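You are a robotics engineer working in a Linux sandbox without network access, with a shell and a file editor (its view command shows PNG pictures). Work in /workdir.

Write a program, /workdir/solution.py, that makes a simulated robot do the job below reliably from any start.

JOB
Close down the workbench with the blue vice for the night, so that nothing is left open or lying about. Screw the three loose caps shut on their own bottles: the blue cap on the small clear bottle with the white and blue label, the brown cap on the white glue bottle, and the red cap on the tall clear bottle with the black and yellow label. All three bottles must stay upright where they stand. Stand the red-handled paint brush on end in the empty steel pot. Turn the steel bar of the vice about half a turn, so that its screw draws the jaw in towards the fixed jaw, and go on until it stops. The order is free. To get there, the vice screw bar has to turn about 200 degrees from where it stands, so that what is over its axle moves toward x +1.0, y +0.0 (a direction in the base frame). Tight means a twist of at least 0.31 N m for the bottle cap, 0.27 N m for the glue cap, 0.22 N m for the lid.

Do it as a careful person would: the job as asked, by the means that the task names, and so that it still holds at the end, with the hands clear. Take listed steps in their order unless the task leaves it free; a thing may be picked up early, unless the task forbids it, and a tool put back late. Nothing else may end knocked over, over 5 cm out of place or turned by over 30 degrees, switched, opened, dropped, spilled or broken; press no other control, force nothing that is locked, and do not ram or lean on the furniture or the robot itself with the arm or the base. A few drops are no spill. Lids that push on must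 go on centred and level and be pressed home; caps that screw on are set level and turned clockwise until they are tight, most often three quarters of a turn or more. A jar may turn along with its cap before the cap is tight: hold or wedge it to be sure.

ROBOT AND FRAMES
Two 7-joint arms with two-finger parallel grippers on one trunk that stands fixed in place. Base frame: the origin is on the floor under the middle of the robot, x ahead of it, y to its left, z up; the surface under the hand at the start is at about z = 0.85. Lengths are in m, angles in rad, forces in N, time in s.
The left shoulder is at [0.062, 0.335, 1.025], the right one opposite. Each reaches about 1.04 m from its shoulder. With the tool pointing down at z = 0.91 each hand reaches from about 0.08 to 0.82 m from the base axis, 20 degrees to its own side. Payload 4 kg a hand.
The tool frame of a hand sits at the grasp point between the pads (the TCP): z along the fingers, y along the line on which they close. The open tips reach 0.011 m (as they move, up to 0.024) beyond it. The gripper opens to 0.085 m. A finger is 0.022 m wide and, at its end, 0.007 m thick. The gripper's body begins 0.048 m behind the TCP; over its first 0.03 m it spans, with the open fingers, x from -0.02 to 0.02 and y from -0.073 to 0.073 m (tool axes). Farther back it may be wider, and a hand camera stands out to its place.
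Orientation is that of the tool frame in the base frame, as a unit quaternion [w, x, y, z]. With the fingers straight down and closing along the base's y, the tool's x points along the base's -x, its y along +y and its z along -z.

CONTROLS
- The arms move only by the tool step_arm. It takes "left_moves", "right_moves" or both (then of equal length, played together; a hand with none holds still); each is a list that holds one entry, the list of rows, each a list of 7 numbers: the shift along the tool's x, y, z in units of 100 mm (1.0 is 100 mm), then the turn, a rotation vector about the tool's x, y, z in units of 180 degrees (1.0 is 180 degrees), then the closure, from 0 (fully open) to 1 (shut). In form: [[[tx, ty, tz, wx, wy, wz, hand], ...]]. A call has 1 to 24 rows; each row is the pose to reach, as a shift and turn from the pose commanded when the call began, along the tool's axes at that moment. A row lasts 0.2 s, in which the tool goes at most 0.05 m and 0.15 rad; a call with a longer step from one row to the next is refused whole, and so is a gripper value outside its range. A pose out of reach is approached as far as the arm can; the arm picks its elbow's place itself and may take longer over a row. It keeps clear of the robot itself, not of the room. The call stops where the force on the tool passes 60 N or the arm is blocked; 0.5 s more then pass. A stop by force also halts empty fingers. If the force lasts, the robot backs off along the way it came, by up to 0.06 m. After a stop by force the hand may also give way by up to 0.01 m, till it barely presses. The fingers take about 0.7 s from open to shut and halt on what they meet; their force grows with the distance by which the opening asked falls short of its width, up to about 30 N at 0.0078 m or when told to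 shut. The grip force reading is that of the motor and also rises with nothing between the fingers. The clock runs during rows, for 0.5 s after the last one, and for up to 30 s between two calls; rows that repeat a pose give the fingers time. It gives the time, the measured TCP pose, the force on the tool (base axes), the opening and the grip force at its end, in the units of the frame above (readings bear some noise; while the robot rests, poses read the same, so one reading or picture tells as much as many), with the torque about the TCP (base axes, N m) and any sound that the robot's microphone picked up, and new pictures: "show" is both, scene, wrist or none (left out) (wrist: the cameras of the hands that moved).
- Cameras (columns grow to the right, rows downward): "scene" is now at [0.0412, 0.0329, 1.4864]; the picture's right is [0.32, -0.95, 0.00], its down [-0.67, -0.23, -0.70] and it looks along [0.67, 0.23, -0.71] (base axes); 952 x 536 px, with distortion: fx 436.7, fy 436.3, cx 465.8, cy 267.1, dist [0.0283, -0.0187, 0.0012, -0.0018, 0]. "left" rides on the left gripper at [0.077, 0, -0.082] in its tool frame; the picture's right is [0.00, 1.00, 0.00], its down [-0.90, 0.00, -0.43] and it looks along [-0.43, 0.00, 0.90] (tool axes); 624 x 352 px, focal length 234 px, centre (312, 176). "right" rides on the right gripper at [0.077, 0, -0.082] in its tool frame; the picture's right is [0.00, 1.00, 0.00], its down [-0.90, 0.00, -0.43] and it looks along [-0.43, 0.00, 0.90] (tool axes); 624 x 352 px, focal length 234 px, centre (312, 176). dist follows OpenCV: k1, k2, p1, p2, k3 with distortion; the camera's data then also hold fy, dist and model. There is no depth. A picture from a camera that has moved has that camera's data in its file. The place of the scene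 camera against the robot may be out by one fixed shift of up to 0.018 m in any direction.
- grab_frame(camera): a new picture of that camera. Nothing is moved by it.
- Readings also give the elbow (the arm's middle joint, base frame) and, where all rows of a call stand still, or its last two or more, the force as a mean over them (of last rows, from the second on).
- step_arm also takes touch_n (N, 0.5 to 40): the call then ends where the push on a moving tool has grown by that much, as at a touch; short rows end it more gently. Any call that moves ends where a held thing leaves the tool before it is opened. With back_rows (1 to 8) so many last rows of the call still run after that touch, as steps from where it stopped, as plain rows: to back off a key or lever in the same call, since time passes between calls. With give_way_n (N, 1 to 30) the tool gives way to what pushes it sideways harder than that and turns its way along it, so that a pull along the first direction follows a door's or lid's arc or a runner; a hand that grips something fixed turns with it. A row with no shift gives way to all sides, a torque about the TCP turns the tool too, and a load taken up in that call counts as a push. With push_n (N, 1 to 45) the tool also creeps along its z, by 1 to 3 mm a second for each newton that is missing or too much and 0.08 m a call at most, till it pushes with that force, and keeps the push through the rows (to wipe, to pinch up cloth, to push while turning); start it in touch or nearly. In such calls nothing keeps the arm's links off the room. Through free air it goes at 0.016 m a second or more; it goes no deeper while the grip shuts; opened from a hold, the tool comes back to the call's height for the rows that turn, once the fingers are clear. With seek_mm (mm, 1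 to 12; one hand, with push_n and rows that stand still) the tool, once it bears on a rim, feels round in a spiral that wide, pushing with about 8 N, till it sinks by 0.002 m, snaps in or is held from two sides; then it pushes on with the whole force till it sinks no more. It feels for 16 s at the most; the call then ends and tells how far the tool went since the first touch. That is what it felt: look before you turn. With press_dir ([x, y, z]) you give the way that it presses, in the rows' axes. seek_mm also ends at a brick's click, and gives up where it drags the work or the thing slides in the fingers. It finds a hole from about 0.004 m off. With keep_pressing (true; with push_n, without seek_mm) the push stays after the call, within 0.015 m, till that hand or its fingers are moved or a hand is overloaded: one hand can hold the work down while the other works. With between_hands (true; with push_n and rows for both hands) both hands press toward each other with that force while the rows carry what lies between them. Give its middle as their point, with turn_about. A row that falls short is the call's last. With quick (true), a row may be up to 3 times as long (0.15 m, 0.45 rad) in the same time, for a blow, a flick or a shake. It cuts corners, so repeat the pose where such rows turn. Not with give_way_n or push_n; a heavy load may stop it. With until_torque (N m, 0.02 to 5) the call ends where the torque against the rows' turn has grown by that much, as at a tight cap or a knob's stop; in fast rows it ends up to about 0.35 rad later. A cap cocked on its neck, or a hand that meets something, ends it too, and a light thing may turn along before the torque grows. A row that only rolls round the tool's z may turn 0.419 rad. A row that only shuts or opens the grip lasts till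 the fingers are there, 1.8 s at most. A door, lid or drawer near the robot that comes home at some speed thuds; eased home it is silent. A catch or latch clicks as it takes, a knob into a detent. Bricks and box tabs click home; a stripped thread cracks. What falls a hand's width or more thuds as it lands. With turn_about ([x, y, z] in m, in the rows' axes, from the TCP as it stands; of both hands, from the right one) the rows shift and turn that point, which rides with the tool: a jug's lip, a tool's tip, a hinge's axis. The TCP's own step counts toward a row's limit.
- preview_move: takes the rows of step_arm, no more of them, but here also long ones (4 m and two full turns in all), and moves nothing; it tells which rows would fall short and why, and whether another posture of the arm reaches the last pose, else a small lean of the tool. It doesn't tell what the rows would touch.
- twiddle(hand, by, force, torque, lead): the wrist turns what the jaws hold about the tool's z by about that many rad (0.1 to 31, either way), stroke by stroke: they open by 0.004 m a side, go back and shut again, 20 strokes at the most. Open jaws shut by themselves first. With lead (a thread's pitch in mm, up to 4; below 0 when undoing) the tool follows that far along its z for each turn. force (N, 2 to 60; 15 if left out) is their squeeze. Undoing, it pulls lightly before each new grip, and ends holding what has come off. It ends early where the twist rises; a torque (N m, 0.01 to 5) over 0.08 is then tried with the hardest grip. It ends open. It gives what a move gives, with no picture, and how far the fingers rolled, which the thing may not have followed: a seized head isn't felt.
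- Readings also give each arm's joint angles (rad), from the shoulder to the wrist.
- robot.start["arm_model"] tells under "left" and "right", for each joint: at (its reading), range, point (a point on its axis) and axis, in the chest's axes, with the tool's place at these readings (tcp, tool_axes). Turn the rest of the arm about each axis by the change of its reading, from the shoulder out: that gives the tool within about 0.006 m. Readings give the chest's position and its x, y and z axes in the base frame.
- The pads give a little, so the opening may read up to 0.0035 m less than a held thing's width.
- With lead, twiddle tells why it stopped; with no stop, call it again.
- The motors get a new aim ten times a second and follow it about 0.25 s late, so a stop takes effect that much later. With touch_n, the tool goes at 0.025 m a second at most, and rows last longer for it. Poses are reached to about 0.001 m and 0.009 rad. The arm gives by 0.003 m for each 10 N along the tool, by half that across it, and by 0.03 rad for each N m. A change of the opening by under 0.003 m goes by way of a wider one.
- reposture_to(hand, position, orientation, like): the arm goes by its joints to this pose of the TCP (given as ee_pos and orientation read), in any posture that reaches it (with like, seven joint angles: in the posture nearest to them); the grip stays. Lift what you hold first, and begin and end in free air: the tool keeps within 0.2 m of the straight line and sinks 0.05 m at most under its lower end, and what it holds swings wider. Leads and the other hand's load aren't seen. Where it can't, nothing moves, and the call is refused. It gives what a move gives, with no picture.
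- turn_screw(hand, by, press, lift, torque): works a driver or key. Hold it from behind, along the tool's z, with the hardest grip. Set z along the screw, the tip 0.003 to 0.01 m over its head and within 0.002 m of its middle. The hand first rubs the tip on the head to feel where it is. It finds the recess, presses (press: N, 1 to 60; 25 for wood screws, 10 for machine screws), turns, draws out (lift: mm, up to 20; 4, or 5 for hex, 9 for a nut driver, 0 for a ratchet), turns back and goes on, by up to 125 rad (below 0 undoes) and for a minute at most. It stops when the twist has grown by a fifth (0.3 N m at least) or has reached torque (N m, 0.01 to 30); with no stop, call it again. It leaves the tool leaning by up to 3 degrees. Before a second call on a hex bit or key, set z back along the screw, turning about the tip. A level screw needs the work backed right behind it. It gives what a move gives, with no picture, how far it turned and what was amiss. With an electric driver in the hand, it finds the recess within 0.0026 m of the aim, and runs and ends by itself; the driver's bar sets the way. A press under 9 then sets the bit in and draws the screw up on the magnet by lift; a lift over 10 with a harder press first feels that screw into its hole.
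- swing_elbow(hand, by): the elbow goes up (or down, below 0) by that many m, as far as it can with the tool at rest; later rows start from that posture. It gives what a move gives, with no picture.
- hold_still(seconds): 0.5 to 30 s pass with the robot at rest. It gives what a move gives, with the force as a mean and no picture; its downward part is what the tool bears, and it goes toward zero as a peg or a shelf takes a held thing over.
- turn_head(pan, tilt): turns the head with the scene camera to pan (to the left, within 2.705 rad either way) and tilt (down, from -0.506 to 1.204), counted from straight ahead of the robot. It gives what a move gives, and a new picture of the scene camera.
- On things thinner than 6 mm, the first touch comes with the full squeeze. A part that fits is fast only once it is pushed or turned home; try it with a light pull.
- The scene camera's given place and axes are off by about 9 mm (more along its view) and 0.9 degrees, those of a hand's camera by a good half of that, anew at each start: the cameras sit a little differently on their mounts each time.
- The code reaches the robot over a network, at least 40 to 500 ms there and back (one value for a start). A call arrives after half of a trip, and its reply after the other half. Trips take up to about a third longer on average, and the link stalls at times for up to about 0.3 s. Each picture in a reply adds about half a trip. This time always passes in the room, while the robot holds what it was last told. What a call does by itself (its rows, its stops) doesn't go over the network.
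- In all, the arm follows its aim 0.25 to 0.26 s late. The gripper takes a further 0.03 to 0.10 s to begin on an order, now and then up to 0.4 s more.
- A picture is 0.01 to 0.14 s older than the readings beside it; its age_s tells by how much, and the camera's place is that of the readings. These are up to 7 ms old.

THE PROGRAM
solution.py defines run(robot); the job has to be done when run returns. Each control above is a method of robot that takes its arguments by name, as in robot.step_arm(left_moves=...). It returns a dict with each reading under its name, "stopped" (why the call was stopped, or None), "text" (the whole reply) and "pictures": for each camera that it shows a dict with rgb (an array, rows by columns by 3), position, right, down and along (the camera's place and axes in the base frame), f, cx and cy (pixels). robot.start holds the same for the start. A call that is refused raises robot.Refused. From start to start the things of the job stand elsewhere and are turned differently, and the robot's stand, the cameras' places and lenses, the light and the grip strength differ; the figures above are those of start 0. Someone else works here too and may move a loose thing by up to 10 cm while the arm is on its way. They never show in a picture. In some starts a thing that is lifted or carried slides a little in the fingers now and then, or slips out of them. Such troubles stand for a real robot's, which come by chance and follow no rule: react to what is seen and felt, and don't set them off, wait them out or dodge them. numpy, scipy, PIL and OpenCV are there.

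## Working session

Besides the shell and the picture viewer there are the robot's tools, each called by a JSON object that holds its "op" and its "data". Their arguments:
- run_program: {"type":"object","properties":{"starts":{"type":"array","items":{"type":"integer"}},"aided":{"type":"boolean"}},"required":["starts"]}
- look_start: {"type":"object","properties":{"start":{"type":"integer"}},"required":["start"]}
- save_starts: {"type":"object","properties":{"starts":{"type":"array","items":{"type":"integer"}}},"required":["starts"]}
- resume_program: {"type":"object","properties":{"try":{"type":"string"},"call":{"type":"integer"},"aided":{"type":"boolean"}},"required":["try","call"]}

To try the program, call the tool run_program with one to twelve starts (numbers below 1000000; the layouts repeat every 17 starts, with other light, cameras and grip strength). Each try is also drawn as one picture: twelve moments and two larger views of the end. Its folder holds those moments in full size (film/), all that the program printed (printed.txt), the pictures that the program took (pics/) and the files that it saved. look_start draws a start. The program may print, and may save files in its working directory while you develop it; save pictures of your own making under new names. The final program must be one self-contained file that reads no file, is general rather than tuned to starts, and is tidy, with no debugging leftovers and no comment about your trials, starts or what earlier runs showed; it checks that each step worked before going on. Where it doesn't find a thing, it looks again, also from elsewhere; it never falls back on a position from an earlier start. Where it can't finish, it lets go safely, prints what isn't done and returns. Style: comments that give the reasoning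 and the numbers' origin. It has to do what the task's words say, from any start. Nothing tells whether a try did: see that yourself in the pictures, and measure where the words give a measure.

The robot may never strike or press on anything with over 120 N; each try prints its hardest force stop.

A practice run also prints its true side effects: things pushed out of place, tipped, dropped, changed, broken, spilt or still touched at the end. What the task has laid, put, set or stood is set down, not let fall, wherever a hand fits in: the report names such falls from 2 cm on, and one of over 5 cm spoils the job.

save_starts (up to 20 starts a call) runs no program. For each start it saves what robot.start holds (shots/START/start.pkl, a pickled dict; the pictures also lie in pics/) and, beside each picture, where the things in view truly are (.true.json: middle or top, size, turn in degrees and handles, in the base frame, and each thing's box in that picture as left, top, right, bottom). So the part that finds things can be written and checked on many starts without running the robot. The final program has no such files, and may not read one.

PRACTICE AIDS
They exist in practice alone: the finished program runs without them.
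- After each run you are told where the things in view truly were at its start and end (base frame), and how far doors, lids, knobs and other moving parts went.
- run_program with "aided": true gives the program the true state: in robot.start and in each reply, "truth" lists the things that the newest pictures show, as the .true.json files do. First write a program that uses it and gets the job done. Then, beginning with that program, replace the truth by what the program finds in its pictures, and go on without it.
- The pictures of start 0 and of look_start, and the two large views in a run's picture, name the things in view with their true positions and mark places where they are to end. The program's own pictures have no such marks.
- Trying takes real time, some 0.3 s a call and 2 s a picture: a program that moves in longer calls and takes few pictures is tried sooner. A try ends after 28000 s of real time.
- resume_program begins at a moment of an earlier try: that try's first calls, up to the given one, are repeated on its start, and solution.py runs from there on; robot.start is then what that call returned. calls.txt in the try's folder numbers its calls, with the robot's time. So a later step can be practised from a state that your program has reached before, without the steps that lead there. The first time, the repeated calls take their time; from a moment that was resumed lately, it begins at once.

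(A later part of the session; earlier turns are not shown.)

```bash
cd /workdir/dev; sed -n 284,352p plan.py; echo -----------; sed -n 330,491p jobs.py
```

```text
            continue
        turns = turns[np.argsort(-(safety(turns.gaps) + STROKE_WORTH).max(1) - turns.worth)[:160]]
        balls = arm_balls(turner.chain, np.concatenate([turns.end[:, None], turns.path], 1), hand)
        holds = hold_options(holder, room, name)
        # One posture for each pose is enough, or the list would be the same few poses over again.
        poses = np.column_stack([holds.yaw, holds.lean, holds.roll, holds.height])
        holds = holds[np.sort(np.unique(poses, axis=0, return_index=True)[1])]
        rank = np.arange(len(holds))
        for k in rank[(rank < 15) | (rank % (len(holds) // 45 + 1) == 0)]:
            hold = holds[k]
            apart = between(balls, arm_balls(holder.chain, hold.q, open_hand))
            apart[:, 0] = np.minimum(apart[:, 0], between(balls[:, 0], arm_balls(holder.chain, hold.end, open_hand)))
            gaps = np.minimum(turns.gaps, np.minimum.accumulate(apart, 1)[:, 1:] - 0.008)
            score = np.where(gaps > LEAST_GAP, safety(gaps) + STROKE_WORTH + turns.worth[:, None], -np.inf)[:, 1:]
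            row, steps = np.unravel_index(score.argmax(), score.shape)
            if np.isfinite(score[row, steps]):
                found.append(Plan(score=score[row, steps] + hold.merit, holder=holder, hold=hold, turner=turner,
                                  turn=turns[row], stroke=(steps + 1) * STROKE_STEP, gap=gaps[row, steps + 1]))
    for plan in sorted(found, key=lambda plan: -plan.score)[:6]:
        other = arm_balls(plan.turner.chain, plan.turn.end, hand)
        if Way(plan.holder.chain, room, plan.holder.q, plan.hold.end, open_hand, other).find() is not None:
            return plan
    return None


def bar_track(angle):
    """Where (u, z from the axle) the shut finger tips are while they push a bar end at that angle.

    The tips are 14 mm thick and the bar 9 mm. On its way up the end is pushed by its ball, 20 mm above
    the tips; over the top the tips follow 60 mm from the axle; below level they go straight down,
    which keeps the knuckles off the hub.
    """
    cos, sin = np.cos(angle), np.sin(angle)
    if angle > np.pi / 2:
        return np.array([0.08 * cos - 0.012, 0.08 * sin - 0.02])
    if angle > 0:
        return np.array([0.06 * cos - 0.007 - 0.0045 * sin, 0.06 * sin + 0.0045 * cos])
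    return np.array([0.053, (0.046 * sin + 0.0045) / cos])


BAR_SWEEP = np.radians([145, -48])  # one push takes an end from the first angle to the second


def bar_pose(room, rot, angle, rise=0.0):
    origin, axes = room.frame("vice")
    u, z = bar_track(angle)
    return origin + axes @ (u, 0.0, AXLE_Z + z + rise) - tip_reach(0.0) * rot[..., 2], rot


def plan_vice(arms, room):
    """Hands that can push the bar round from above, leaning away from the jaws, the camera in front; best first."""
    found, hand = [], hand_balls(0.0)
    for arm in arms:
        options = Options().times(lean=np.radians([15, 22, 30]), skew=(0.0, -0.25, 0.25))
        options.rot = attitude(room.at["vice"][2] + np.pi / 2 + options.skew, options.lean, np.pi)
        options.p = bar_pose(room, options.rot, BAR_SWEEP[0], 0.09)[0]
        options = postures(arm.chain, room, options, hand)
        way = [bar_pose(room, options.rot, angle) for angle in np.linspace(*BAR_SWEEP, 12)]
        options = extend(arm.chain, room, options, way, hand, ignore=("bar",))
        worth = merit(options, arm) - np.abs(options.skew) - np.abs(options.lean - 0.38)
        found += [(worth[k], arm, options[k]) for k in range(len(options))]
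    return [entry[1:] for entry in sorted(found, key=lambda entry: -entry[0])]


# Where the brush can be gripped, along it from its middle, and how wide it is there: the thick part
# of the handle, its waist, and the ferrule.
BRUSH_GRIPS = np.array([(-0.052, 0.0215), (-0.028, 0.018), (0.025, 0.036)])


-----------
            if not stopped and gain < first - BAR_SWEEP[1] - 2.8:
                gain += np.pi  # a whole sweep is a little more than half a turn
            self.bar_turned += gain
            # The stop is due after about 200 degrees. One that comes sooner must hold against a second push.
            if stopped and self.bar_turned > np.radians(150 if gain < 0.1 else 190):
                return f"at its stop after {np.degrees(self.bar_turned):.0f} degrees"
        raise Trouble(f"the bar has turned {np.degrees(self.bar_turned):.0f} degrees without coming to its stop")

    # The brush

    def fetch_brush(self, arm, pick):
        arm.grip(brush_opening(pick.grip, pick.skew))
        arm.travel(pick.end)
        for share in (0.4, 0.0):
            self.sight(arm, "brush")
            pick.p, pick.rot = brush_pose(self.room.at["brush"], pick.grip, pick.skew, pick.lean, pick.roll)
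            arm.retreat = [backed(pick.p, pick.rot, 1.2)]
            arm.approach(backed(pick.p, pick.rot, share), within=0.0007 + 0.004 * share)
        self.take(arm, "brush", BRUSH_GRIPS[pick.grip, 1])
        arm.source = Plan(place=self.room.at.pop("brush") + (0, 0, pick.skew), pose=pick, grasp=brush_grasp(pick))
        arm.load = brush_load(*bristles(*arm.source.grasp))
        arm.retreat.insert(0, (pick.p + 0.015 * Z, pick.rot))
        arm.back_out()

    def brush_as_held(self, arm):
        """Sees how the brush sits in the fingers; gives its bristles' end and its direction in tool axes."""
        self.check_grip(arm)
        grasp = self.eyes.held_brush(arm)
        if grasp is None:
            raise Trouble("the brush is not properly in the fingers")
        arm.source.grasp, arm.load = grasp, brush_load(*bristles(*grasp))
        return bristles(*grasp)

    def lay_brush(self, arm):
        """Lays the held brush on a free spot, or else where it came from."""
        lay = plan_lay_brush(arm, self.room, arm.source.pose) or arm.source
        self.carry_to(arm, lay.pose.end)
        arm.retreat = [backed(lay.pose.p, lay.pose.rot, 1.2)]
        # A brush that hangs in the fingers touches early; the bench then turns it flat again.
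        self.lower(arm, lay.pose.p, lay.pose.rot, force=12)
        arm.let_go()
        self.eyes.enter("brush", lay.place)
        self.stand_clear()

    def drag_brush(self):
        """Draws the brush out of a place where it cannot be gripped."""
        plan = plan_drag(self.arms, self.room)
        if plan is None:
            raise Hopeless("the brush cannot be reached")
        arm, rot = plan.arm, plan.pose.rot
        arm.travel(plan.pose.over)
        self.sight(arm, "brush")
        arm.grip(0.0)
        p = drag_pose(self.room, plan.pose.along, rot)
        arm.retreat = [backed(p, rot)]
        arm.approach((p + 0.005 * Z, rot), within=0.001)
        if not arm.go((p - 0.008 * Z, rot), step=0.002, touch_n=2):
            raise Trouble("the fingers did not come down on the brush")
        # The pads hold it better than the bench does, so a light push takes it along.
        stopped = arm.shift(plan.shift, step=0.008, push_n=4, press_dir=(-Z @ arm.rot).tolist())
        arm.retreat = [(arm.p + 0.012 * Z, rot), backed(arm.p, rot, 0.5)]
        self.eyes.enter("brush", self.room.at["brush"] + plan.shift)
        self.stand_clear()
        if stopped or not self.eyes.confirm("brush", self.eyes.look()):
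            raise Trouble("the brush did not come along with the fingers")

    def stand_brush(self):
        self.eyes.require("pot")
        arm = self.holding("brush")
        # A lost brush may be in the pot. But from one side a brush that lies behind the pot looks as if it stood
        # in it, so the bench is searched first, and then the pot is seen from all round.
        if arm is None and not (self.eyes.knows("brush") or self.eyes.hunt("brush", self.eyes.look(), strict=1.3)):
            if self.eyes.potted(self.eyes.tour()):
                self.room.at.pop("brush", None)
                self.room.brush_in_pot = True
                return "it is found standing there"
        for _ in range(3):
            if arm is None:
                self.eyes.require("brush")
                plan = plan_brush(self.arms, self.room)
                if plan is None:
                    self.drag_brush()
                    continue
                arm = plan.arm
                self.fetch_brush(arm, plan.pick)
            stands = pot_options(arm, self.room, *self.brush_as_held(arm), arm.other.balls)
            if len(stands):
                break
            self.lay_brush(arm)
            arm = None
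        else:
            raise Trouble("no grip on the brush reaches the pot")
        stand = safest(arm, self.room, stands)
        self.carry_to(arm, stand.end)
        self.sight(arm, "pot")
        tip, along = self.brush_as_held(arm)
        rot = turn(np.cross(stand.rot @ along, -Z)) @ stand.rot
        p = np.append(self.room.at["pot"], BENCH_Z + 0.003) - rot @ tip
        arm.retreat = [(p + (POT_HEIGHT + 0.035) * Z, rot)]
        arm.go(arm.retreat[0])
        arm.approach((p + (POT_HEIGHT + 0.008) * Z, rot), within=0.001)
        if self.lower(arm, p, rot, force=3) > 0.015:
            raise Trouble("the brush met the pot's rim")
        arm.let_go()
        arm.retreat = [(arm.p - 0.04 * rot[:, 2], rot), (arm.p - 0.07 * rot[:, 2] + 0.03 * Z, rot)]
        self.room.brush_in_pot = True
        arm.back_out()
        if not self.eyes.potted(self.eyes.look()):
            self.room.brush_in_pot = False
            raise Trouble("the brush does not stand in the pot")
        return "it stands on end"

    # The order of things

    def attempt(self, label, job):
        """Tries a job until it is done; tells whether it is."""
        keep = False
        for _ in range(TRIES):
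            try:
                self.stand_clear() if keep else self.empty_hands()
                self.eyes.glance()
                print(f"Done {label}: {job()}.")
                return True
            except (Trouble, ValueError, LookupError) as trouble:  # the latter two: nothing was left to choose from
                print(f"While {label}: {trouble}.")
                keep = isinstance(trouble, Moved)
                for arm in [] if keep else self.arms:
                    arm.shunned.append(arm.goal)
                if isinstance(trouble, Hopeless):
                    break
        return False

    def finish(self):
        """Leaves the hands empty and clear. A load that cannot be taken to a free spot is set down right below."""
        for _ in range(3):
            with suppress(Trouble):
                self.empty_hands()
                return
        for arm in self.arms:
            with suppress(Trouble):
                if arm.holds and self.room.inland(arm.p) > 0.03:
                    arm.retreat = [(arm.p, arm.rot)]
                    arm.shift((BENCH_Z - arm.p[2]) * Z, touch_n=3)
                    arm.let_go()
                arm.back_out()
            if arm.holds:
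                print(f"The {arm.side} hand has found no place for the {arm.holds}.")


def run(robot):
    work = Work(robot)
    # The brush comes after the caps: standing in its pot it would be in the arms' way.
    jobs = {f"closing the {name}": partial(work.close_bottle, name) for name in reversed(BOTTLES)}
    jobs.update({"standing the brush in the pot": work.stand_brush, "closing the vice": work.close_vice})
    try:
        work.eyes.survey()
        for _ in range(2):  # what fails gets a second round, when the others are out of its way
            jobs = {label: job for label, job in jobs.items() if not work.attempt(label, job)}
    except Trouble as trouble:
        print(f"Cannot begin: {trouble}.")
    work.finish()
    print("Not done: " + ", ".join(jobs) + "." if jobs else "All five jobs are done.")
```

```bash
cd /workdir/dev; cat arm.py; cat t_d.py; cat dbg.py
```

```text
from plan import *

# ------------------------------------------------------------------ moving the arms

ROW_SHIFT, ROW_TURN = 0.04, 0.13  # a row may take 0.05 m and 0.15 rad; the rest is room for lag
MOST_ROWS = 24


class Trouble(Exception):
    """A step did not work out; the job it belongs to is begun again from a safe state."""


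class Arm:
    """One arm: its latest readings, what it holds, and its moves, all given in the base frame."""

    def __init__(self, body, side):
        self.body, self.room, self.side = body, body.room, side
        start = body.robot.start
        self.chain = Chain(start["arm_model"][side], np.array(start["chest position"]), start["chest axes"])
        self.opening = FULL_OPEN  # as asked; width is what the fingers read
        self.holds, self.release = None, FULL_OPEN  # what, and the opening that frees it
        self.load, self.source = (), None  # of a loose held thing: balls in tool axes, where and how it was taken
        self.retreat = []  # poses that lead back out of the present approach
        # At home it is high up in front of its shoulder: out of the head camera's way, its own camera on the bench.
        self.home = np.array([0.15 if side == "left" else -0.3, -0.3, 0, 1.2, 0, 1.5, 0])
        self.parked = arm_balls(self.chain, self.home, hand_balls(FULL_OPEN))
        self.goal, self.shunned = self.home, []  # the posture last aimed for, and those that led to trouble

    def read(self, reply):
        self.p, self.q, quaternion, self.force, self.moment, self.width = (
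            np.array(reply[f"{self.side}_{key}"], float)
            for key in ("ee_pos", "joint angles", "orientation", "ft_force", "moment", "grip_width"))
        self.rot = Rotation.from_quat(np.roll(quaternion, -1)).as_matrix()

    @property
    def other(self):
        return self.body.arms[self.body.arms[0] is self]

    @property
    def hand(self):
        return hand_balls(float(np.clip(self.width, 0, FULL_OPEN)), self.load)

    @property
    def balls(self):
        return arm_balls(self.chain, self.q, self.hand)

    def is_at(self, q):
        return np.linalg.norm(self.chain.forward(q)[0] - self.p) < 0.005 and np.abs(q - self.q).max() < 0.25

    def play(self, poses, opening=None, **options):
        """Runs through poses and tells why it was stopped, if it was.

        Rows count from the commanded pose, which friction keeps up to 2 mm from the true one. Giving
        them as differences from the measured pose keeps that error from adding up.
        """
        self.opening = self.opening if opening is None else opening
        for first in range(0, len(poses), MOST_ROWS):
            rows = [[*self.rot.T @ (p - self.p) * 10, *rotvec(self.rot.T @ rot) / np.pi, 1 - self.opening / FULL_OPEN]
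                    for p, rot in poses[first:first + MOST_ROWS]]
            reply = self.body.call("step_arm", **{self.side + "_moves": [np.array(rows).tolist()]}, **options)
            if reply["stopped"]:
                return reply["stopped"]
        return None

    def go(self, *poses, step=ROW_SHIFT, **options):
        """Straight lines from pose to pose."""
        rows, (p0, rot0) = [], (self.p, self.rot)
        for p, rot in poses:
            spin = rotvec(rot @ rot0.T)
            count = int(max(np.linalg.norm(p - p0) / step, np.linalg.norm(spin) / ROW_TURN)) + 1
            rows += [(p0 + (p - p0) * s, turn(spin * s) @ rot0) for s in np.arange(1, count + 1) / count]
            p0, rot0 = p, rot
        return self.play(rows, **options)

    def shift(self, by, **options):
        return self.go((self.p + by, self.rot), **options)

    def trim(self, p, rot, within=0.0005):
        """Takes out what friction leaves of a move, and insists that the pose was reached."""
        for _ in range(4):
            if np.linalg.norm(p - self.p) < within and np.linalg.norm(rotvec(rot @ self.rot.T)) < 0.012:
                return
            if np.linalg.norm(p - self.p) > 0.012 or self.go((p, rot)):
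                break
        if np.linalg.norm(p - self.p) > within + 0.002:
            raise Trouble(f"the {self.side} hand did not get to its place")

    def approach(self, *poses, within=0.0005):
        """Goes in among the things, ready to stop at a touch."""
        if self.go(*poses, touch_n=10):
            raise Trouble(f"the {self.side} hand met something on its way in")
        self.trim(*poses[-1], within)

    def rest(self, rows=2, **options):
        """Stands still; the force is then read as a mean."""
        return self.play([(self.p, self.rot)] * rows, **options)

    def grip(self, opening):
        self.rest(1, opening=float(np.clip(opening, 0, FULL_OPEN)))

    def let_go(self):
        self.grip(self.release)
        self.holds, self.load = None, ()

    def twist(self, centre):
        """Torque on the hand about the upright line through centre."""
        return self.moment[2] + np.cross(self.p - centre, self.force)[2]

    def back_out(self):
        if self.retreat:
            self.go(*self.retreat)
        self.retreat = []

    def swing(self, goal):
        """One straight joint move. Where the controller refuses it, as it does a wide arc, it goes in parts."""
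        share = 1.0
        for _ in range(30):
            stage = self.q + share * (goal - self.q)
            p, rot = self.chain.forward(stage)[:2]
            quaternion = np.roll(Rotation.from_matrix(rot).as_quat(), 1)
            try:
                reply = self.body.call("reposture_to", hand=self.side, position=p.tolist(),
                                       orientation=quaternion.tolist(), like=stage.tolist())
            except Trouble:
                if np.abs(stage - self.q).max() < 0.12:
                    break
                share /= 2
                continue
            if reply["stopped"]:
                raise Trouble(f"the {self.side} arm was stopped on its way: {reply['stopped']}")
            if share == 1:
                return
            share = min(4 * share, 1)
        raise Trouble(f"the controller finds no way for the {self.side} arm")

    def travel(self, goal):
        """Takes the arm to a posture, round the things and the other arm."""
        self.back_out()
        self.goal = goal
        if self.is_at(goal):
            return
        search = Way(self.chain, self.room, self.q, goal, self.hand, self.other.balls, len(self.shunned))
        for rounds in (40, 100, 200):  # the search goes by chance, so a narrow way may take longer to find
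            way = search.find(rounds)
            if way is not None:
                break
        else:
            raise Trouble(f"no free way for the {self.side} arm")
        for q in way:
            self.swing(q)

    def park(self):
        self.travel(self.home)


class Body:
    """The robot with its two arms, which every reply brings up to date."""

    def __init__(self, robot, room):
        self.robot, self.room = robot, room
        self.arms = [Arm(self, "left"), Arm(self, "right")]
        self.note(robot.start)

    def note(self, reply):
        self.reply = reply
        for arm in self.arms:
            arm.read(reply)
        return reply

    def call(self, control, **arguments):
        try:
            return self.note(getattr(self.robot, control)(**arguments))
        except self.robot.Refused as refusal:
            raise Trouble(f"{control} was refused: {refusal}") from None
"""random drop places: which can be rescued?"""
from ld import *
import time,sys
rng=np.random.default_rng(int(sys.argv[1])); dg=lambda a:int(round(np.degrees(a)))
res=[]
for run in ('017_start26','017_start20','017_start23','013_start19','013_start22'):
  s=load(run,13); s.room.lie=dict.fromkeys(CAPS,UPRIGHT); o,A=s.room.frame('vice')
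  for k in range(int(sys.argv[2])):
    n=list(CAPS)[k%3]; cap=CAPS[n]
    while True:
        u,v=rng.uniform(-.11,.6),rng.uniform(.09,.70); p=o+A@(u,v,.012)
        g=s.room.gap(np.array([[*p,0.]]),ignore=(n,'bench','clutter'))
        if g>cap.radius*.8: break
    kind=rng.choice(3,p=[.25,.5,.25]); lie=[UPRIGHT,about(Z,rng.uniform(0,6.28))@ON_SIDE,END_OVER_END][kind]
    room=s.room.changed(n,p[:2],lie); out=[]; t=time.time(); ok=True
    for _ in range(4):
        m=plan_move(s.arms,room,n) or (room.lie[n][2,2]<.5 and plan_move(s.arms,room,n,plain=True))
        if not m: out.append('NONE'); ok=False; break
        l=plan_lay(m.arm,room,n,m.pick)
        out.append(f'{m.arm.side[0]}{"P" if m.pick.plain else ""}{dg(m.pick.lean)}/g{m.pick.gap*1000:.0f}')
        room=room.changed(n,l.place,l.lie)
        if room.lie[n][2,2]>.5: break
    res.append((run,n,u,v,kind,ok,float(g),time.time()-t,out))
    if not ok or time.time()-t>15: print(run[-2:],n[:3],f'u {u:.2f} v {v:.2f} kind {kind} g {g:.3f}',*out,f'{time.time()-t:.0f}s',flush=True)
print(sum(r[5] for r in res),len(res),'plain',sum('P' in r[8][0] for r in res),'time',np.mean([r[7] for r in res]))
import time as _time, pickle as _pickle
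np.set_printoptions(precision=4,suppress=True,linewidth=170)
TNAMES={'alcohol bottle':'small bottle','round glue bottle':'glue bottle','sugar soap bottle':'tall bottle','brush pot':'pot','glue cap':'brown cap','bottle cap':'blue cap','lid':'red cap','wood stain tin':'tin','spray can':'spray can','paint brush':'brush','vice screw bar':'vice'}
_log=open('log.txt','w'); _T={}; _N=[0]; _tag=['start']
def _p(*a,**k): print(*a,**k,file=_log,flush=True)
_print=print
def print(*a,**k):
    _print(*a,**k)
    if 'file' not in k: _print(*a,file=_log,flush=True)
def desc(b):
    if b is None: return 'NONE'
    dg=lambda a:int(round(np.degrees(wrap(a))))
    return f"sc {b.score:.1f} turn {b.turner.side} yaw {dg(b.turn.yaw)} lean {dg(b.turn.lean)} roll {dg(b.turn.roll)} stroke {dg(b.stroke)} gap {b.gap*1000:.0f} | hold yaw {dg(b.hold.yaw)} lean {dg(b.hold.lean)} roll {dg(b.hold.roll)} h {b.hold.height} in {b.hold.inset} gap {b.hold.gap*1000:.0f}"
def _trace(cls,names,tag=False):
    for n in names:
        def mk(f,n):
            def g(self,*a,**k):
                t=_time.time(); words=[x for x in a if isinstance(x,str)]
                if tag: _tag.append(' '.join([n]+words))
                try: r=f(self,*a,**k)
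                except Trouble as e:
                    _p(f'  !{n}: {e}'); raise
                finally:
                    if tag: _tag.pop()
                b=self.body; arm=next((x for x in (self,*a) if isinstance(x,Arm)),None)
                _p(f"  {n} {words} t={b.reply['time_s']} real={_time.time()-t:.0f} v{_N[0]-1}",*( (arm.side,arm.p,'w',arm.width) if arm else ()),desc(r) if n=='ready_cap' else len(r) if isinstance(r,list) else r)
                return r
            return g
        setattr(cls,n,mk(getattr(cls,n),n))
_trace(Work,['lower','drag_brush','fetch_cap','lay_cap','ready_cap','hold_bottle','seat_cap','screw_cap','push_bar','fetch_brush','lay_brush'])
_trace(Eyes,['survey','tour','look_at','glance','pinpoint','held_cap','held_brush','capped','potted','bar_angle','tell_ends'],True)
_note=Body.note
def _n(self,reply):
    r=_note(self,reply)
    if reply.get('stopped'): _p('    stop:',reply['time_s'],reply['stopped'][:110],[(a.force,a.p.round(3)) for a in self.arms if a.holds] if 'left the tool' in reply['stopped'] else '')
    extra=[l for l in reply['text'].split('\n') if not l.startswith(('left_','right_','chest','head','time','right joints','left joints','stopped'))]
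    if extra and any(extra): _p('    text:',reply['time_s'],' | '.join(extra)[:260])
    return r
Body.note=_n
_tw=Arm.twist
_last=[None]
def _t(self,c):
    r=_tw(self,c)
    if _last[0]!=self.body.reply['time_s']: _p(f'[{r:.2f}]',end='')
    _last[0]=self.body.reply['time_s']; return r
Arm.twist=_t
_views=Eyes.views
def _place(n,t):
    if n=='vice': return np.array([*t['centre'][:2],np.arctan2(t['axis'][0],-t['axis'][1])])
    return np.array([*t['centre'][:2],np.radians(t['yaw'])]) if n=='brush' else np.array(t['centre'][:2])
def _v(self,reply,held=None):
    for t in reply.get('truth') or []:
        n=TNAMES.get(t['name'])
        if n is None or (n=='red cap' and t['size'][0]>.05): continue
        if n in _T and n in self.room.at and n!='vice' and np.linalg.norm(_place(n,t)[:2]-_place(n,_T[n])[:2])>.004 and np.linalg.norm(_place(n,t)[:2]-self.room.at[n][:2])>.004:
            _p('   MOVED',n,_place(n,_T[n]),_place(n,t),'t',self.body.reply['time_s'],[a.p for a in self.body.arms])
        _T[n]=t
    rec=dict(tag=_tag[-1],pictures=reply['pictures'],truth=reply.get('truth'),reply={k:v for k,v in self.body.reply.items() if k not in('pictures','truth')},holds=[a.holds for a in self.body.arms],
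             at=dict(self.room.at),lie=dict(self.room.lie),cams={k:(c.mount,c.wood) for k,c in self.cameras.items()},styles=[a.source and dict(vars(a.source),pose=vars(a.source.pose)) for a in self.body.arms],loads=[a.load for a in self.body.arms])
    _pickle.dump(rec,open(f'v{_N[0]:03d}.pkl','wb')); _N[0]+=1
    return _views(self,reply,held)
Eyes.views=_v
_search=search; _S=[]
def search(match,*a,**k):
    r=_search(match,*a,**k); _S.append(f'{r[1]:.2f}'); return r
def _fit(n):
    f=getattr(Eyes,n)
    def g(self,name,views,*a,**k):
        _S.clear(); r=f(self,name,views,*a,**k)
        err=(wrap(self.room.at[name]-_place(name,_T[name]))*1000).round(1) if name in _T and name in self.room.at else ''
        if n=='hunt' or _tag[-1]!='glance' or not r or (len(err) and np.abs(err[:2]).max()>2.5): _p(f'      {n} {name} {len(views)}v s={"/".join(_S)} {r} err {err}',*(['lie',self.room.lie[name][:,2],'true tilt',_T.get(name,{}).get('tilt')] if name in CAPS and (self.room.lie[name][2,2]<.5 or _T.get(name,{}).get('tilt',0)>20) else []))
        return r
    setattr(Eyes,n,g)
_fit('confirm'); _fit('hunt')
_cal=calibrate
def calibrate(views,room):
    r=_cal(views,room); _p('  calibrate',[(c.mount*1000).round(1) for c in dict.fromkeys(v.camera for v in views)]); return r
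def _tb(n):
    f=getattr(Work,n)
    def g(self,*a):
        try: return f(self,*a)
        except (ValueError,LookupError):
            import traceback; _p('TRACE',traceback.format_exc()); raise
    setattr(Work,n,g)
for _x in ('close_bottle','stand_brush','close_vice','empty_hands'): _tb(_x)
_te=Eyes.tell_ends
def _e(self,name,view):
    a=self.room.lie[name][:,2].copy(); _te(self,name,view); return (a.round(1),self.room.lie[name][:,2].round(1),_T.get(name,{}).get('tilt'))
Eyes.tell_ends=_e
_ih=Eyes.in_hand
def _i(self,arm,cams,origin,axes,*a,**k):
    _S.clear(); r=_ih(self,arm,cams,origin,axes,*a,**k); t=_T.get(arm.holds); out=''
    if r and t:
        c=(np.array(t['centre'])-arm.p)@arm.rot
        if arm.holds=='brush': d=unit(c-(np.array(t['handles'][0])-arm.p)@arm.rot); out=((r[0]+r[1]@(BRUSH_HALF,0,.006)-(c+BRUSH_HALF*d))@r[1]*1000).round(1)
        else: out=((r[0]+r[1][:,2]*CAPS[arm.holds].height/2-c)*1000).round(1),t['tilt']
    _p('      in_hand',len(cams),_S,r and ((r[0]-origin)*1000).round(1),'err',out); return r
Eyes.in_hand=_i
_ms=Match.score
def _m(self,*a):
    r=_ms(self,*a)
    if _tag[-1].startswith(('capped','bar_angle')): _p(f'      score {r.max():.2f}')
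    return r
Match.score=_m
_po=Eyes.potted
def _pt(self,views):
    _S.clear(); r=_po(self,views); _p('      potted',_S); return r
Eyes.potted=_pt
```

```bash
cd /workdir/runs/049_start232; grep -n "left the tool" calls.txt | cut -c1-300; sed -n 262,292p calls.txt | cut -c1-260; cat ../../dev/ld.py; cat ../../dev/t_bd.py
```

```text
262 439.7 s step_arm
263 440.5 s step_arm
264 441.3 s step_arm
265 442.1 s step_arm
266 443.7 s step_arm
267 445.4 s step_arm
268 446.6 s step_arm
269 453.0 s reposture_to
270 455.7 s step_arm
271 460.2 s reposture_to
272 460.4 s grab_frame
273 463.8 s step_arm
274 464.6 s step_arm
275 464.7 s grab_frame
276 466.7 s step_arm
277 467.6 s step_arm
278 468.4 s step_arm
279 469.2 s step_arm
280 470.0 s step_arm
281 471.4 s step_arm
282 472.9 s step_arm
283 473.0 s grab_frame
284 473.1 s grab_frame
285 473.3 s grab_frame
286 478.7 s reposture_to
287 485.4 s reposture_to
288 485.5 s grab_frame
289 485.6 s grab_frame
290 485.8 s grab_frame
291 486.1 s grab_frame
292 486.2 s grab_frame
"""Loader for vNNN.pkl of debug runs."""
import pickle,glob
from eyes import *
from types import SimpleNamespace as NS
TNAMES={'alcohol bottle':'small bottle','round glue bottle':'glue bottle','sugar soap bottle':'tall bottle','brush pot':'pot','glue cap':'brown cap','bottle cap':'blue cap','lid':'red cap','wood stain tin':'tin','spray can':'spray can','paint brush':'brush','vice screw bar':'vice'}
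START=pickle.load(open('/workdir/shots/100/start.pkl','rb'))
class Refused(Exception): pass
def rundir(prefix): return sorted(glob.glob(f'/workdir/runs/{prefix}*'))[0]
def records(prefix): return sorted(glob.glob(rundir(prefix)+'/v*.pkl'))
def load(prefix,k):
    d=rundir(prefix); r=pickle.load(open(f'{d}/v{k:03d}.pkl','rb')); r0=pickle.load(open(f'{d}/v000.pkl','rb'))
    start=dict(r0['reply']); start.setdefault('arm_model',START['arm_model']); start['pictures']=r0['pictures']
    room=Room(); body=Body(NS(start=start,Refused=Refused),room); eyes=Eyes(body); body.note(r['reply'])
    room.at,room.lie,room.unknown=dict(r['at']),dict(r['lie']),False
    for n,(m,w) in r['cams'].items(): eyes.cameras[n].mount,eyes.cameras[n].wood=m,w
    for a,h,s,l in zip(body.arms,r['holds'],r['styles'],r['loads']): a.holds,a.source,a.load=h,NS(**dict(s,pose=Options(**s['pose']))) if isinstance(s,dict) else None,l
    truth={}
    for t in r['truth'] or []:
        n=TNAMES.get(t['name'])
        if n and not (n=='red cap' and t['size'][0]>.05): truth[n]=t
    return NS(room=room,body=body,eyes=eyes,arms=body.arms,truth=truth,tag=r['tag'],rec=r,views=lambda held=None:eyes.views(r,held))
def crop(view,point,half=0.035,size=200):
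    px=view.project(np.asarray(point)[None])[0]; d=np.linalg.norm(view.place()[0]-point); r=half/d*view.focal[0]
    M=np.array([[size/2/r,0,size/2-px[0]*size/2/r],[0,size/2/r,size/2-px[1]*size/2/r]])
    return cv2.warpAffine(view.rgb,M,(size,size),flags=cv2.INTER_CUBIC)
def sheet(ims,cols,path='/workdir/dev/v.jpg'):
    ims=list(ims); ims+=[0*ims[0]]*(-len(ims)%cols)
    cv2.imwrite(path,np.vstack([np.hstack(ims[i:i+cols]) for i in range(0,len(ims),cols)])[...,::-1],[1,92])
def label(im,text):
    im=np.ascontiguousarray(im); cv2.putText(im,text,(3,12),0,.42,(0,255,0)); return im
"""Brush dropped near its carry: can the job still be planned?"""
from t_carry import *
part,count=int(sys.argv[1]),int(sys.argv[2]); n=ok=0
for L in range(part,17,2):
    rng=np.random.default_rng(L); s=world(L)
    for c in CAPS: s.room.at.pop(c)
    P=np.vstack(carries(s,False))
    for _ in range(count):
        while True:
            place=np.array([*(P[rng.integers(len(P)),:2]+rng.normal(0,.05,2)),rng.uniform(0,6.28)]); s.room.at['brush']=place
            lying=brush_load(*bristles(*s.room.frame('brush')))
            if s.room.gap(lying,ignore=('brush','bench','clutter','bar'))>-.003 and s.room.inland(np.append(place[:2],0))>.01: break
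        t=time.time(); r=carries(s,False); n+=1; ok+=r is not None
        if r is None or time.time()-t>25:
            uv=s.room.changed('brush',place).local(np.append(place[:2],0))[:2]
            print(L,'FAIL' if r is None else 'slow',place,'uv',uv,'out %.2f'%np.hypot(place[0]-.062,abs(place[1])-.335),'pot',s.room.at['pot'],'held' if 'brush' not in s.room.at else '','%.0fs'%(time.time()-t),flush=True)
print(ok,n)
```

```bash
cd /workdir/dev; cat eyes.py
```

```text
from contextlib import suppress
from functools import partial
from find import *

# ------------------------------------------------------------------ looking

MOVE_RANGE = 0.12  # someone may move a thing by 0.1 m

# Views round the bench: the arm, where it looks (u, v), its heading against the bench, and its lean.
# They overlap, and differ enough in direction to tell a camera's shift from its turn.
TOUR = [("right", 0.20, 0.08, 0.0, 25), ("right", 0.64, 0.24, 0.3, 45), ("right", 0.28, 0.50, 1.2, 45),
        ("left", 0.20, 0.40, 0.0, 25), ("left", 0.64, 0.36, -0.2, 45), ("left", 0.33, 0.08, -1.0, 45)]


class Hopeless(Trouble):
    """A thing cannot be found or reached from anywhere, so another attempt would be in vain for now."""


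class Eyes:
    """Keeps the room up to date from the three cameras."""

    def __init__(self, body):
        self.body, self.room = body, body.room
        pictures = body.robot.start["pictures"]
        self.cameras = {arm.side: Camera(pictures[arm.side], arm) for arm in body.arms}
        self.cameras["scene"] = Camera(pictures["scene"])
        self.lost = set()  # things that are not where the room has them; those places are still kept clear

    def views(self, reply, held=None):
        balls = np.vstack([arm.balls if arm.holds != held else arm_balls(arm.chain, arm.q, hand_balls(arm.width))
                           for arm in self.body.arms])
        return [View(self.cameras[name], picture, balls) for name, picture in reply["pictures"].items()]

    def look(self, *cameras, held=None):
        """New views, from all cameras if none is named; held is a thing in the hand that is to be seen."""
        replies = [self.body.robot.grab_frame(camera=name) for name in cameras or self.cameras]
        return [view for reply in replies for view in self.views(reply, held)]

    def look_at(self, arm, target, distance, name=None, heading=None, lean=45):
        """Moves a free hand to where it sees the named thing at target; gives its view, if it gets there."""
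        options = view_options(arm, self.room, target, distance, name)
        if len(options):
            worth = merit(options, arm) - np.abs(options.lean - np.radians(lean))
            worth -= np.abs(options.distance / distance - 1)
            worth -= np.abs(wrap(options.yaw - heading)) if heading is not None else 0
            with suppress(Trouble):
                arm.travel(options.q[worth.argmax()])
                return self.look(arm.side, held=name)
        return []

    def tour(self):
        """Views from all round the bench, taken from above everything on it."""
        origin, axes = self.room.frame("vice")
        views, self.room.unknown = [], True
        for arm in self.body.arms[::-1]:
            if arm.holds:
                continue
            with suppress(Trouble):
                if not arm.other.holds:
                    arm.other.park()
            for side, u, v, heading, lean in TOUR:
                if side == arm.side:
                    heading += self.room.at["vice"][2]
                    views += self.look_at(arm, origin + axes @ (u, v, 0), 0.53, None, heading, lean)
            with suppress(Trouble):
                arm.park()
        self.room.unknown = False
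        return views + self.look()

    def find_vice(self, views):
        """The vice gives the bench's place. The cameras do not agree yet, so each view is searched by itself.

        The job has the top of the bar move ahead, which leaves less than half a turn for the vice's heading.
        """
        tries = spread((0.7, 0.02), (0.9, 0.02), (1.4, 0.17)) + (0.45, 0, 0)
        origin, axes = standing(tries)
        paint = np.array([(0, 0.04, 0.08), (0, 0.13, 0.08), (0.06, 0.14, 0.013), (-0.06, 0.14, 0.013)])
        paint = origin[:, None] + paint @ np.swapaxes(axes, 1, 2)
        found = []
        for view in views:
            likely = np.argsort(-view.tint("blue", paint).sum(-1))[:2000]
            found.append(search(Match(LOOKS["vice"], [view]), tries[likely], 0.02))
        place, score = max(found, key=lambda fit: fit[1])
        if score > LOOKS["vice"].sure:
            self.room.at["vice"] = place

    def survey(self):
        """Finds the bench, learns how the cameras sit, and finds the things."""
        self.find_vice(self.views(self.body.reply))
        views = [view for view in self.views(self.body.reply) if view.camera.arm]
        for pan in (0.0, -0.8, 0.8):
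            if "vice" not in self.room.at:
                for arm in self.body.arms:
                    arm.park()
                self.find_vice(self.views(self.body.call("turn_head", pan=pan, tilt=0.85)) + self.look("left", "right"))
        if "vice" not in self.room.at:
            raise Hopeless("the vice is nowhere to be seen")
        # The head stays like this from now on, so that one correction covers all of its camera's errors.
        origin, axes = self.room.frame("vice")
        x, y, z = origin + axes @ (0.2, 0.28, 0) - HEAD[:3]
        self.body.call("turn_head", pan=float(np.arctan2(y, x)), tilt=float(np.arctan2(-z, np.hypot(x, y))))
        views += self.tour()
        for camera in self.cameras.values():
            camera.measure_wood([view for view in views if view.camera is camera], self.room)
        calibrate(views, self.room)
        tries = self.room.at["vice"] + spread((0.04, 0.01), (0.04, 0.01), (0.12, 0.06))
        self.room.at["vice"] = search(Match(LOOKS["vice"], views), tries, 0.01)[0]
        for name in list(LOOKS)[1:]:
            self.hunt(name, views)

    def match(self, name, views):
        return Match((SHUT_LOOKS if name in self.room.turned else LOOKS)[name], views, occluders(self.room, name))

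    def fit(self, name, views, points, step, yaws):
        """The best place for a thing near some points, and its score. Long things are tried at these headings."""
        match, found = self.match(name, views), []
        if name not in ("brush", "vice"):
            found.append(search(match, points, step))
        if name in ("brush", "vice", *CAPS):
            # Only where their colour shows most, to save time.
            colour, low = COLOURS[int(match.look.rows[0, 13])], standing(points)[0] + 0.01 * Z
            points = points[np.argsort(-sum(view.tint(colour, low) for view in views))[:500]]
            tries = np.array([(*point, yaw) for point, yaw in product(points, yaws)])
            found.append(search(match, tries, step, partial(rolling, CAPS[name]) if name in CAPS else standing))
        # From one side a cap may look the same standing and lying: what is believed of it has a lead.
        bonus = 0.03 + self.knows(name) * (0.08 if self.room.stands(name) else -0.08)
        return max(found, key=lambda fit: fit[1] + bonus * (len(fit[0]) == 2))

    def confirm(self, name, views, span=0.012, slack=0.0):
        """Looks for a thing close to its place, which is brought up to date if it is off by more than slack."""
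        known = self.room.at[name]
        yaws = np.arange(12) * np.pi / 12 if name in CAPS else known[2:].sum() + spread((0.2, 0.1))[:, 0]
        place, score = self.fit(name, views, known[:2] + spread((span, 0.004), (span, 0.004)), 0.004, yaws)
        if score > LOOKS[name].sure and np.linalg.norm(place[:2] - known[:2]) >= slack:
            self.enter(name, place)
        return score > LOOKS[name].sure

    def hunt(self, name, views, within=np.inf, strict=1.0):
        """Looks for a thing all over the bench, or within a distance of its last place."""
        points = bench_grid(self.room, 0.006).reshape(-1, 3)
        if within < np.inf:
            points = points[np.linalg.norm(points[:, :2] - self.room.at[name][:2], axis=1) < within]
        if name in CAPS:  # farther along no hand reaches down to one, and rolls of tape look like it
            points = points[self.room.local(points)[0] < 0.66]
        # Not inside another thing: the brown dot on the tin's lid, for one, would pass for a cap.
        low = np.column_stack([points + 0.008 * Z, np.full(len(points), 0.004)])[:, None]
        points = points[self.room.gap(low, ignore=(name, "bench", "clutter", *self.lost)) > 0]
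        place, score = self.fit(name, views, points[:, :2], 0.006, np.arange(40) * np.pi / 20)
        if score > strict * LOOKS[name].sure:
            self.enter(name, place)
        return score > strict * LOOKS[name].sure

    def enter(self, name, place, lie=None):
        """Notes a thing's place. A cap's two ends have the same outline, so what was believed of them stands."""
        if name in CAPS and lie is None:
            lie = about(Z, place[2]) @ ON_SIDE if len(place) > 2 else UPRIGHT
            lie = lie @ END_OVER_END if lie[:, 2] @ self.room.lie[name][:, 2] < -0.01 else lie
        if name in CAPS:
            place, self.room.lie[name] = place[:2], lie
        self.room.at[name] = place
        self.lost.discard(name)

    def absent(self, name, views):
        """Whether a thing's place is in sight, and empty. A hidden place proves nothing."""
        origin, axes = self.room.cap_frame(name) if name in CAPS else standing(self.room.at[name][None])
        contrast, seen = self.match(name, views).tally(np.atleast_2d(origin), axes, 0.004)
        return seen[0] > 0.7 and contrast[0] / seen[0] < 0.7 * LOOKS[name].sure

    def follow(self, name, views, slack=0.005):
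        """Looks for a thing where it was, then round about; from afar a fit is good to about 5 mm.

        While its old place may still hold it, only a very good likeness elsewhere counts.
        """
        return (self.confirm(name, views, slack=slack)
                or self.hunt(name, views, MOVE_RANGE, 1.0 if self.absent(name, views) else 1.6))

    def glance(self):
        """Checks that the loose things are still where they were, and follows those that are not."""
        views = self.look()
        for name in set(self.room.at) - {"vice"} - self.lost - ({"pot"} if self.room.brush_in_pot else set()):
            if self.absent(name, views) and not self.follow(name, views):
                self.lost.add(name)

    def knows(self, name):
        return name in self.room.at and name not in self.lost

    def require(self, name):
        if not (self.knows(name) or self.hunt(name, self.look()) or self.hunt(name, self.tour())):
            raise Hopeless(f"the {name} is nowhere to be seen")

    def tell_ends(self, name, view):
        """Sees whether the end of a cap that faces a camera close by is its open one.

        A closed end is evenly lit. An open one is a rim, 2 mm wide and nearly all round, about a shade half as bright.
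        """
        cap, (rim, axes) = CAPS[name], self.room.cap_frame(name)
        facing = unit(view.place()[0] - rim) @ axes[:, 2]
        rings = (cap.radius - np.arange(0.0005, 0.008, 0.0005))[:, None, None] * circle(24)
        points = rim + (rings + cap.height * (facing > 0) * Z) @ axes.T
        light = sample(np.log(view.rgb.max(-1) + np.float32(8)), view.project(points))
        hollow = np.percentile(light[1:5].max(0) - np.median(light[8:], 0), 25)
        if abs(facing) > 0.5 and (hollow > 0.2) == (facing > 0):
            self.room.lie[name] = axes @ END_OVER_END

    def pinpoint(self, arm, name):
        """Finds a thing that a hand is about to reach, with more cameras' help if the near ones are not enough.

        One view tells distance poorly, so the other hand joins in from the first if it is waiting close by.
        """
        parked = arm.other.is_at(arm.other.home)
        cameras, near = (arm.side, arm.other.side, "scene"), 1 if parked else 2
        views = self.look(*cameras[:near])
        if self.confirm(name, views):
            if name in CAPS:
                self.tell_ends(name, views[0])
            return True
        views += self.look(*cameras[near:])
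        if self.follow(name, views):
            return True
        if parked:
            views += self.look_at(arm.other, np.append(self.room.at[name][:2], BENCH_Z + 0.05), 0.4, name)
            arm.other.park()
            if self.follow(name, views, slack=0.0):
                return True
        if self.absent(name, views):
            self.lost.add(name)
        return self.knows(name)

    def in_hand(self, arm, views, origin, axes, tries, step, convincing=0.0):
        """Where a held thing is, given where it is believed to be, in tool axes; None if it is not seen.

        It may have slid along the pads (x, z), swung between them, and turned about its own z axis.
        The grip is known better than one picture can tell, so the belief stands unless it fits clearly worse
        than some other place, and that one scores at least convincing.
        """
        pivot = (tip_reach(arm.width) - PAD_INSET) * Z

        def in_tool(x):
            swing = about(Y, x[:, 2:3].sum(-1)) @ about(axes[:, 2], x[:, 3:].sum(-1))
            return pivot + x[:, :2] @ (X, Z) + swing @ (origin - pivot), swing @ axes

        def pose(x):
            origins, frames = in_tool(x)
            return arm.p + origins @ arm.rot.T, arm.rot @ frames

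        match = Match(LOOKS[arm.holds], views, occluders(self.room, arm.holds))
        x, score = search(match, tries, step, pose, doubt=4.0)
        if score < convincing or match.score(*pose(0 * x[None]), 0.002)[0] > 0.8 * score:
            x = 0 * x
        return [part[0] for part in in_tool(x[None])] if score > 0.7 * match.look.sure else None

    def held_cap(self, arm):
        """The middle of the held cap's rim in tool axes, or None."""
        pick = arm.source.pose
        rot = attitude(0.0, pick.lean, pick.roll)
        rim = -cap_pose(CAPS[arm.holds], np.zeros(3), rot, pick.lean) @ rot
        # In front of something of its own colour, such as the vice, a cap's outline is only half there.
        views, tries = self.look(arm.side, held=arm.holds), spread((0.008, 0.002), (0.008, 0.002))
        seen = self.in_hand(arm, views, rim, rot.T, tries, 0.002, convincing=0.55)
        return seen and seen[0]

    def held_brush(self, arm):
        """The held brush's frame in tool axes, or None. Its long lever may swing it far between the pads."""
        tries = spread((0.012, 0.006), (0.012, 0.006), (1.5, 0.1), (0.3, 0.1))
        views, (tip, along) = self.look(held="brush"), bristles(*arm.source.grasp)
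        grasp = self.in_hand(arm, views, *arm.source.grasp, tries, 0.006)
        if grasp is None or np.linalg.norm(bristles(*grasp)[0] - tip) > 0.006:
            # From the hand's own camera a swing looks much like a slide, so the other hand looks from the side.
            side = arm.rot[:, 1] * np.sign(arm.rot[:, 1] @ (arm.p - arm.other.chain.shoulder))
            bristle = arm.p + arm.rot @ (tip - 0.03 * along)
            views += self.look_at(arm.other, bristle, 0.42, "brush", np.arctan2(side[1], side[0]), lean=65)
            arm.other.park()
            grasp = self.in_hand(arm, views, *arm.source.grasp, tries, 0.006)
        return grasp

    def capped(self, name):
        """Whether a bottle's cap is on its neck, between resting on the thread and a turn further down."""
        bottle = BOTTLES[name]
        rim = np.append(self.room.at[name], BENCH_Z + bottle.top - CAPS[bottle.cap].sink - 0.002)
        match = Match(LOOKS[bottle.cap], self.look(), occluders(self.room, name))
        origins = rim + spread((0.004, 0.002), (0.004, 0.002), (0.002, 0.002))
        return match.score(origins, UPRIGHT, 0.002).max() > 0.85 * match.look.sure

    def potted(self, views):
        """Whether the brush's handle stands out of the pot; it may lean on the rim."""
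        def pose(x):
            lean = turn(np.column_stack([x[:, 2:], np.zeros(len(x))]))
            return np.column_stack([x[:, :2], np.zeros(len(x))]) + mouth - POT_HEIGHT * lean[:, :, 2], lean

        mouth = np.append(self.room.at["pot"], BENCH_Z + POT_HEIGHT)
        match = Match(HANDLE_LOOK, views, occluders(self.room, "pot"))
        return search(match, spread(*[(0.021, 0.007)] * 2, *[(0.5, 0.1)] * 2), 0.007, pose)[1] > match.look.sure

    def bar_angle(self, arm):
        """How far the bar is from level, up to half a turn, counted from its end that points along the bench."""
        origin, axes = self.room.frame("vice")
        angle, drawn = (spread((np.pi / 2, 0.02), (0.004, 0.002)) + (np.pi / 2, 0.001)).T
        origins = origin + AXLE_Z * Z + np.outer(drawn, axes[:, 1])
        scores = Match(BAR_LOOK, self.look(arm.side)).score(origins, axes @ about(Y, np.pi / 2 - angle), 0.003)
        if scores.max() < BAR_LOOK.sure:
            raise Trouble("the vice's bar cannot be made out")
        return angle[scores.argmax()]
```

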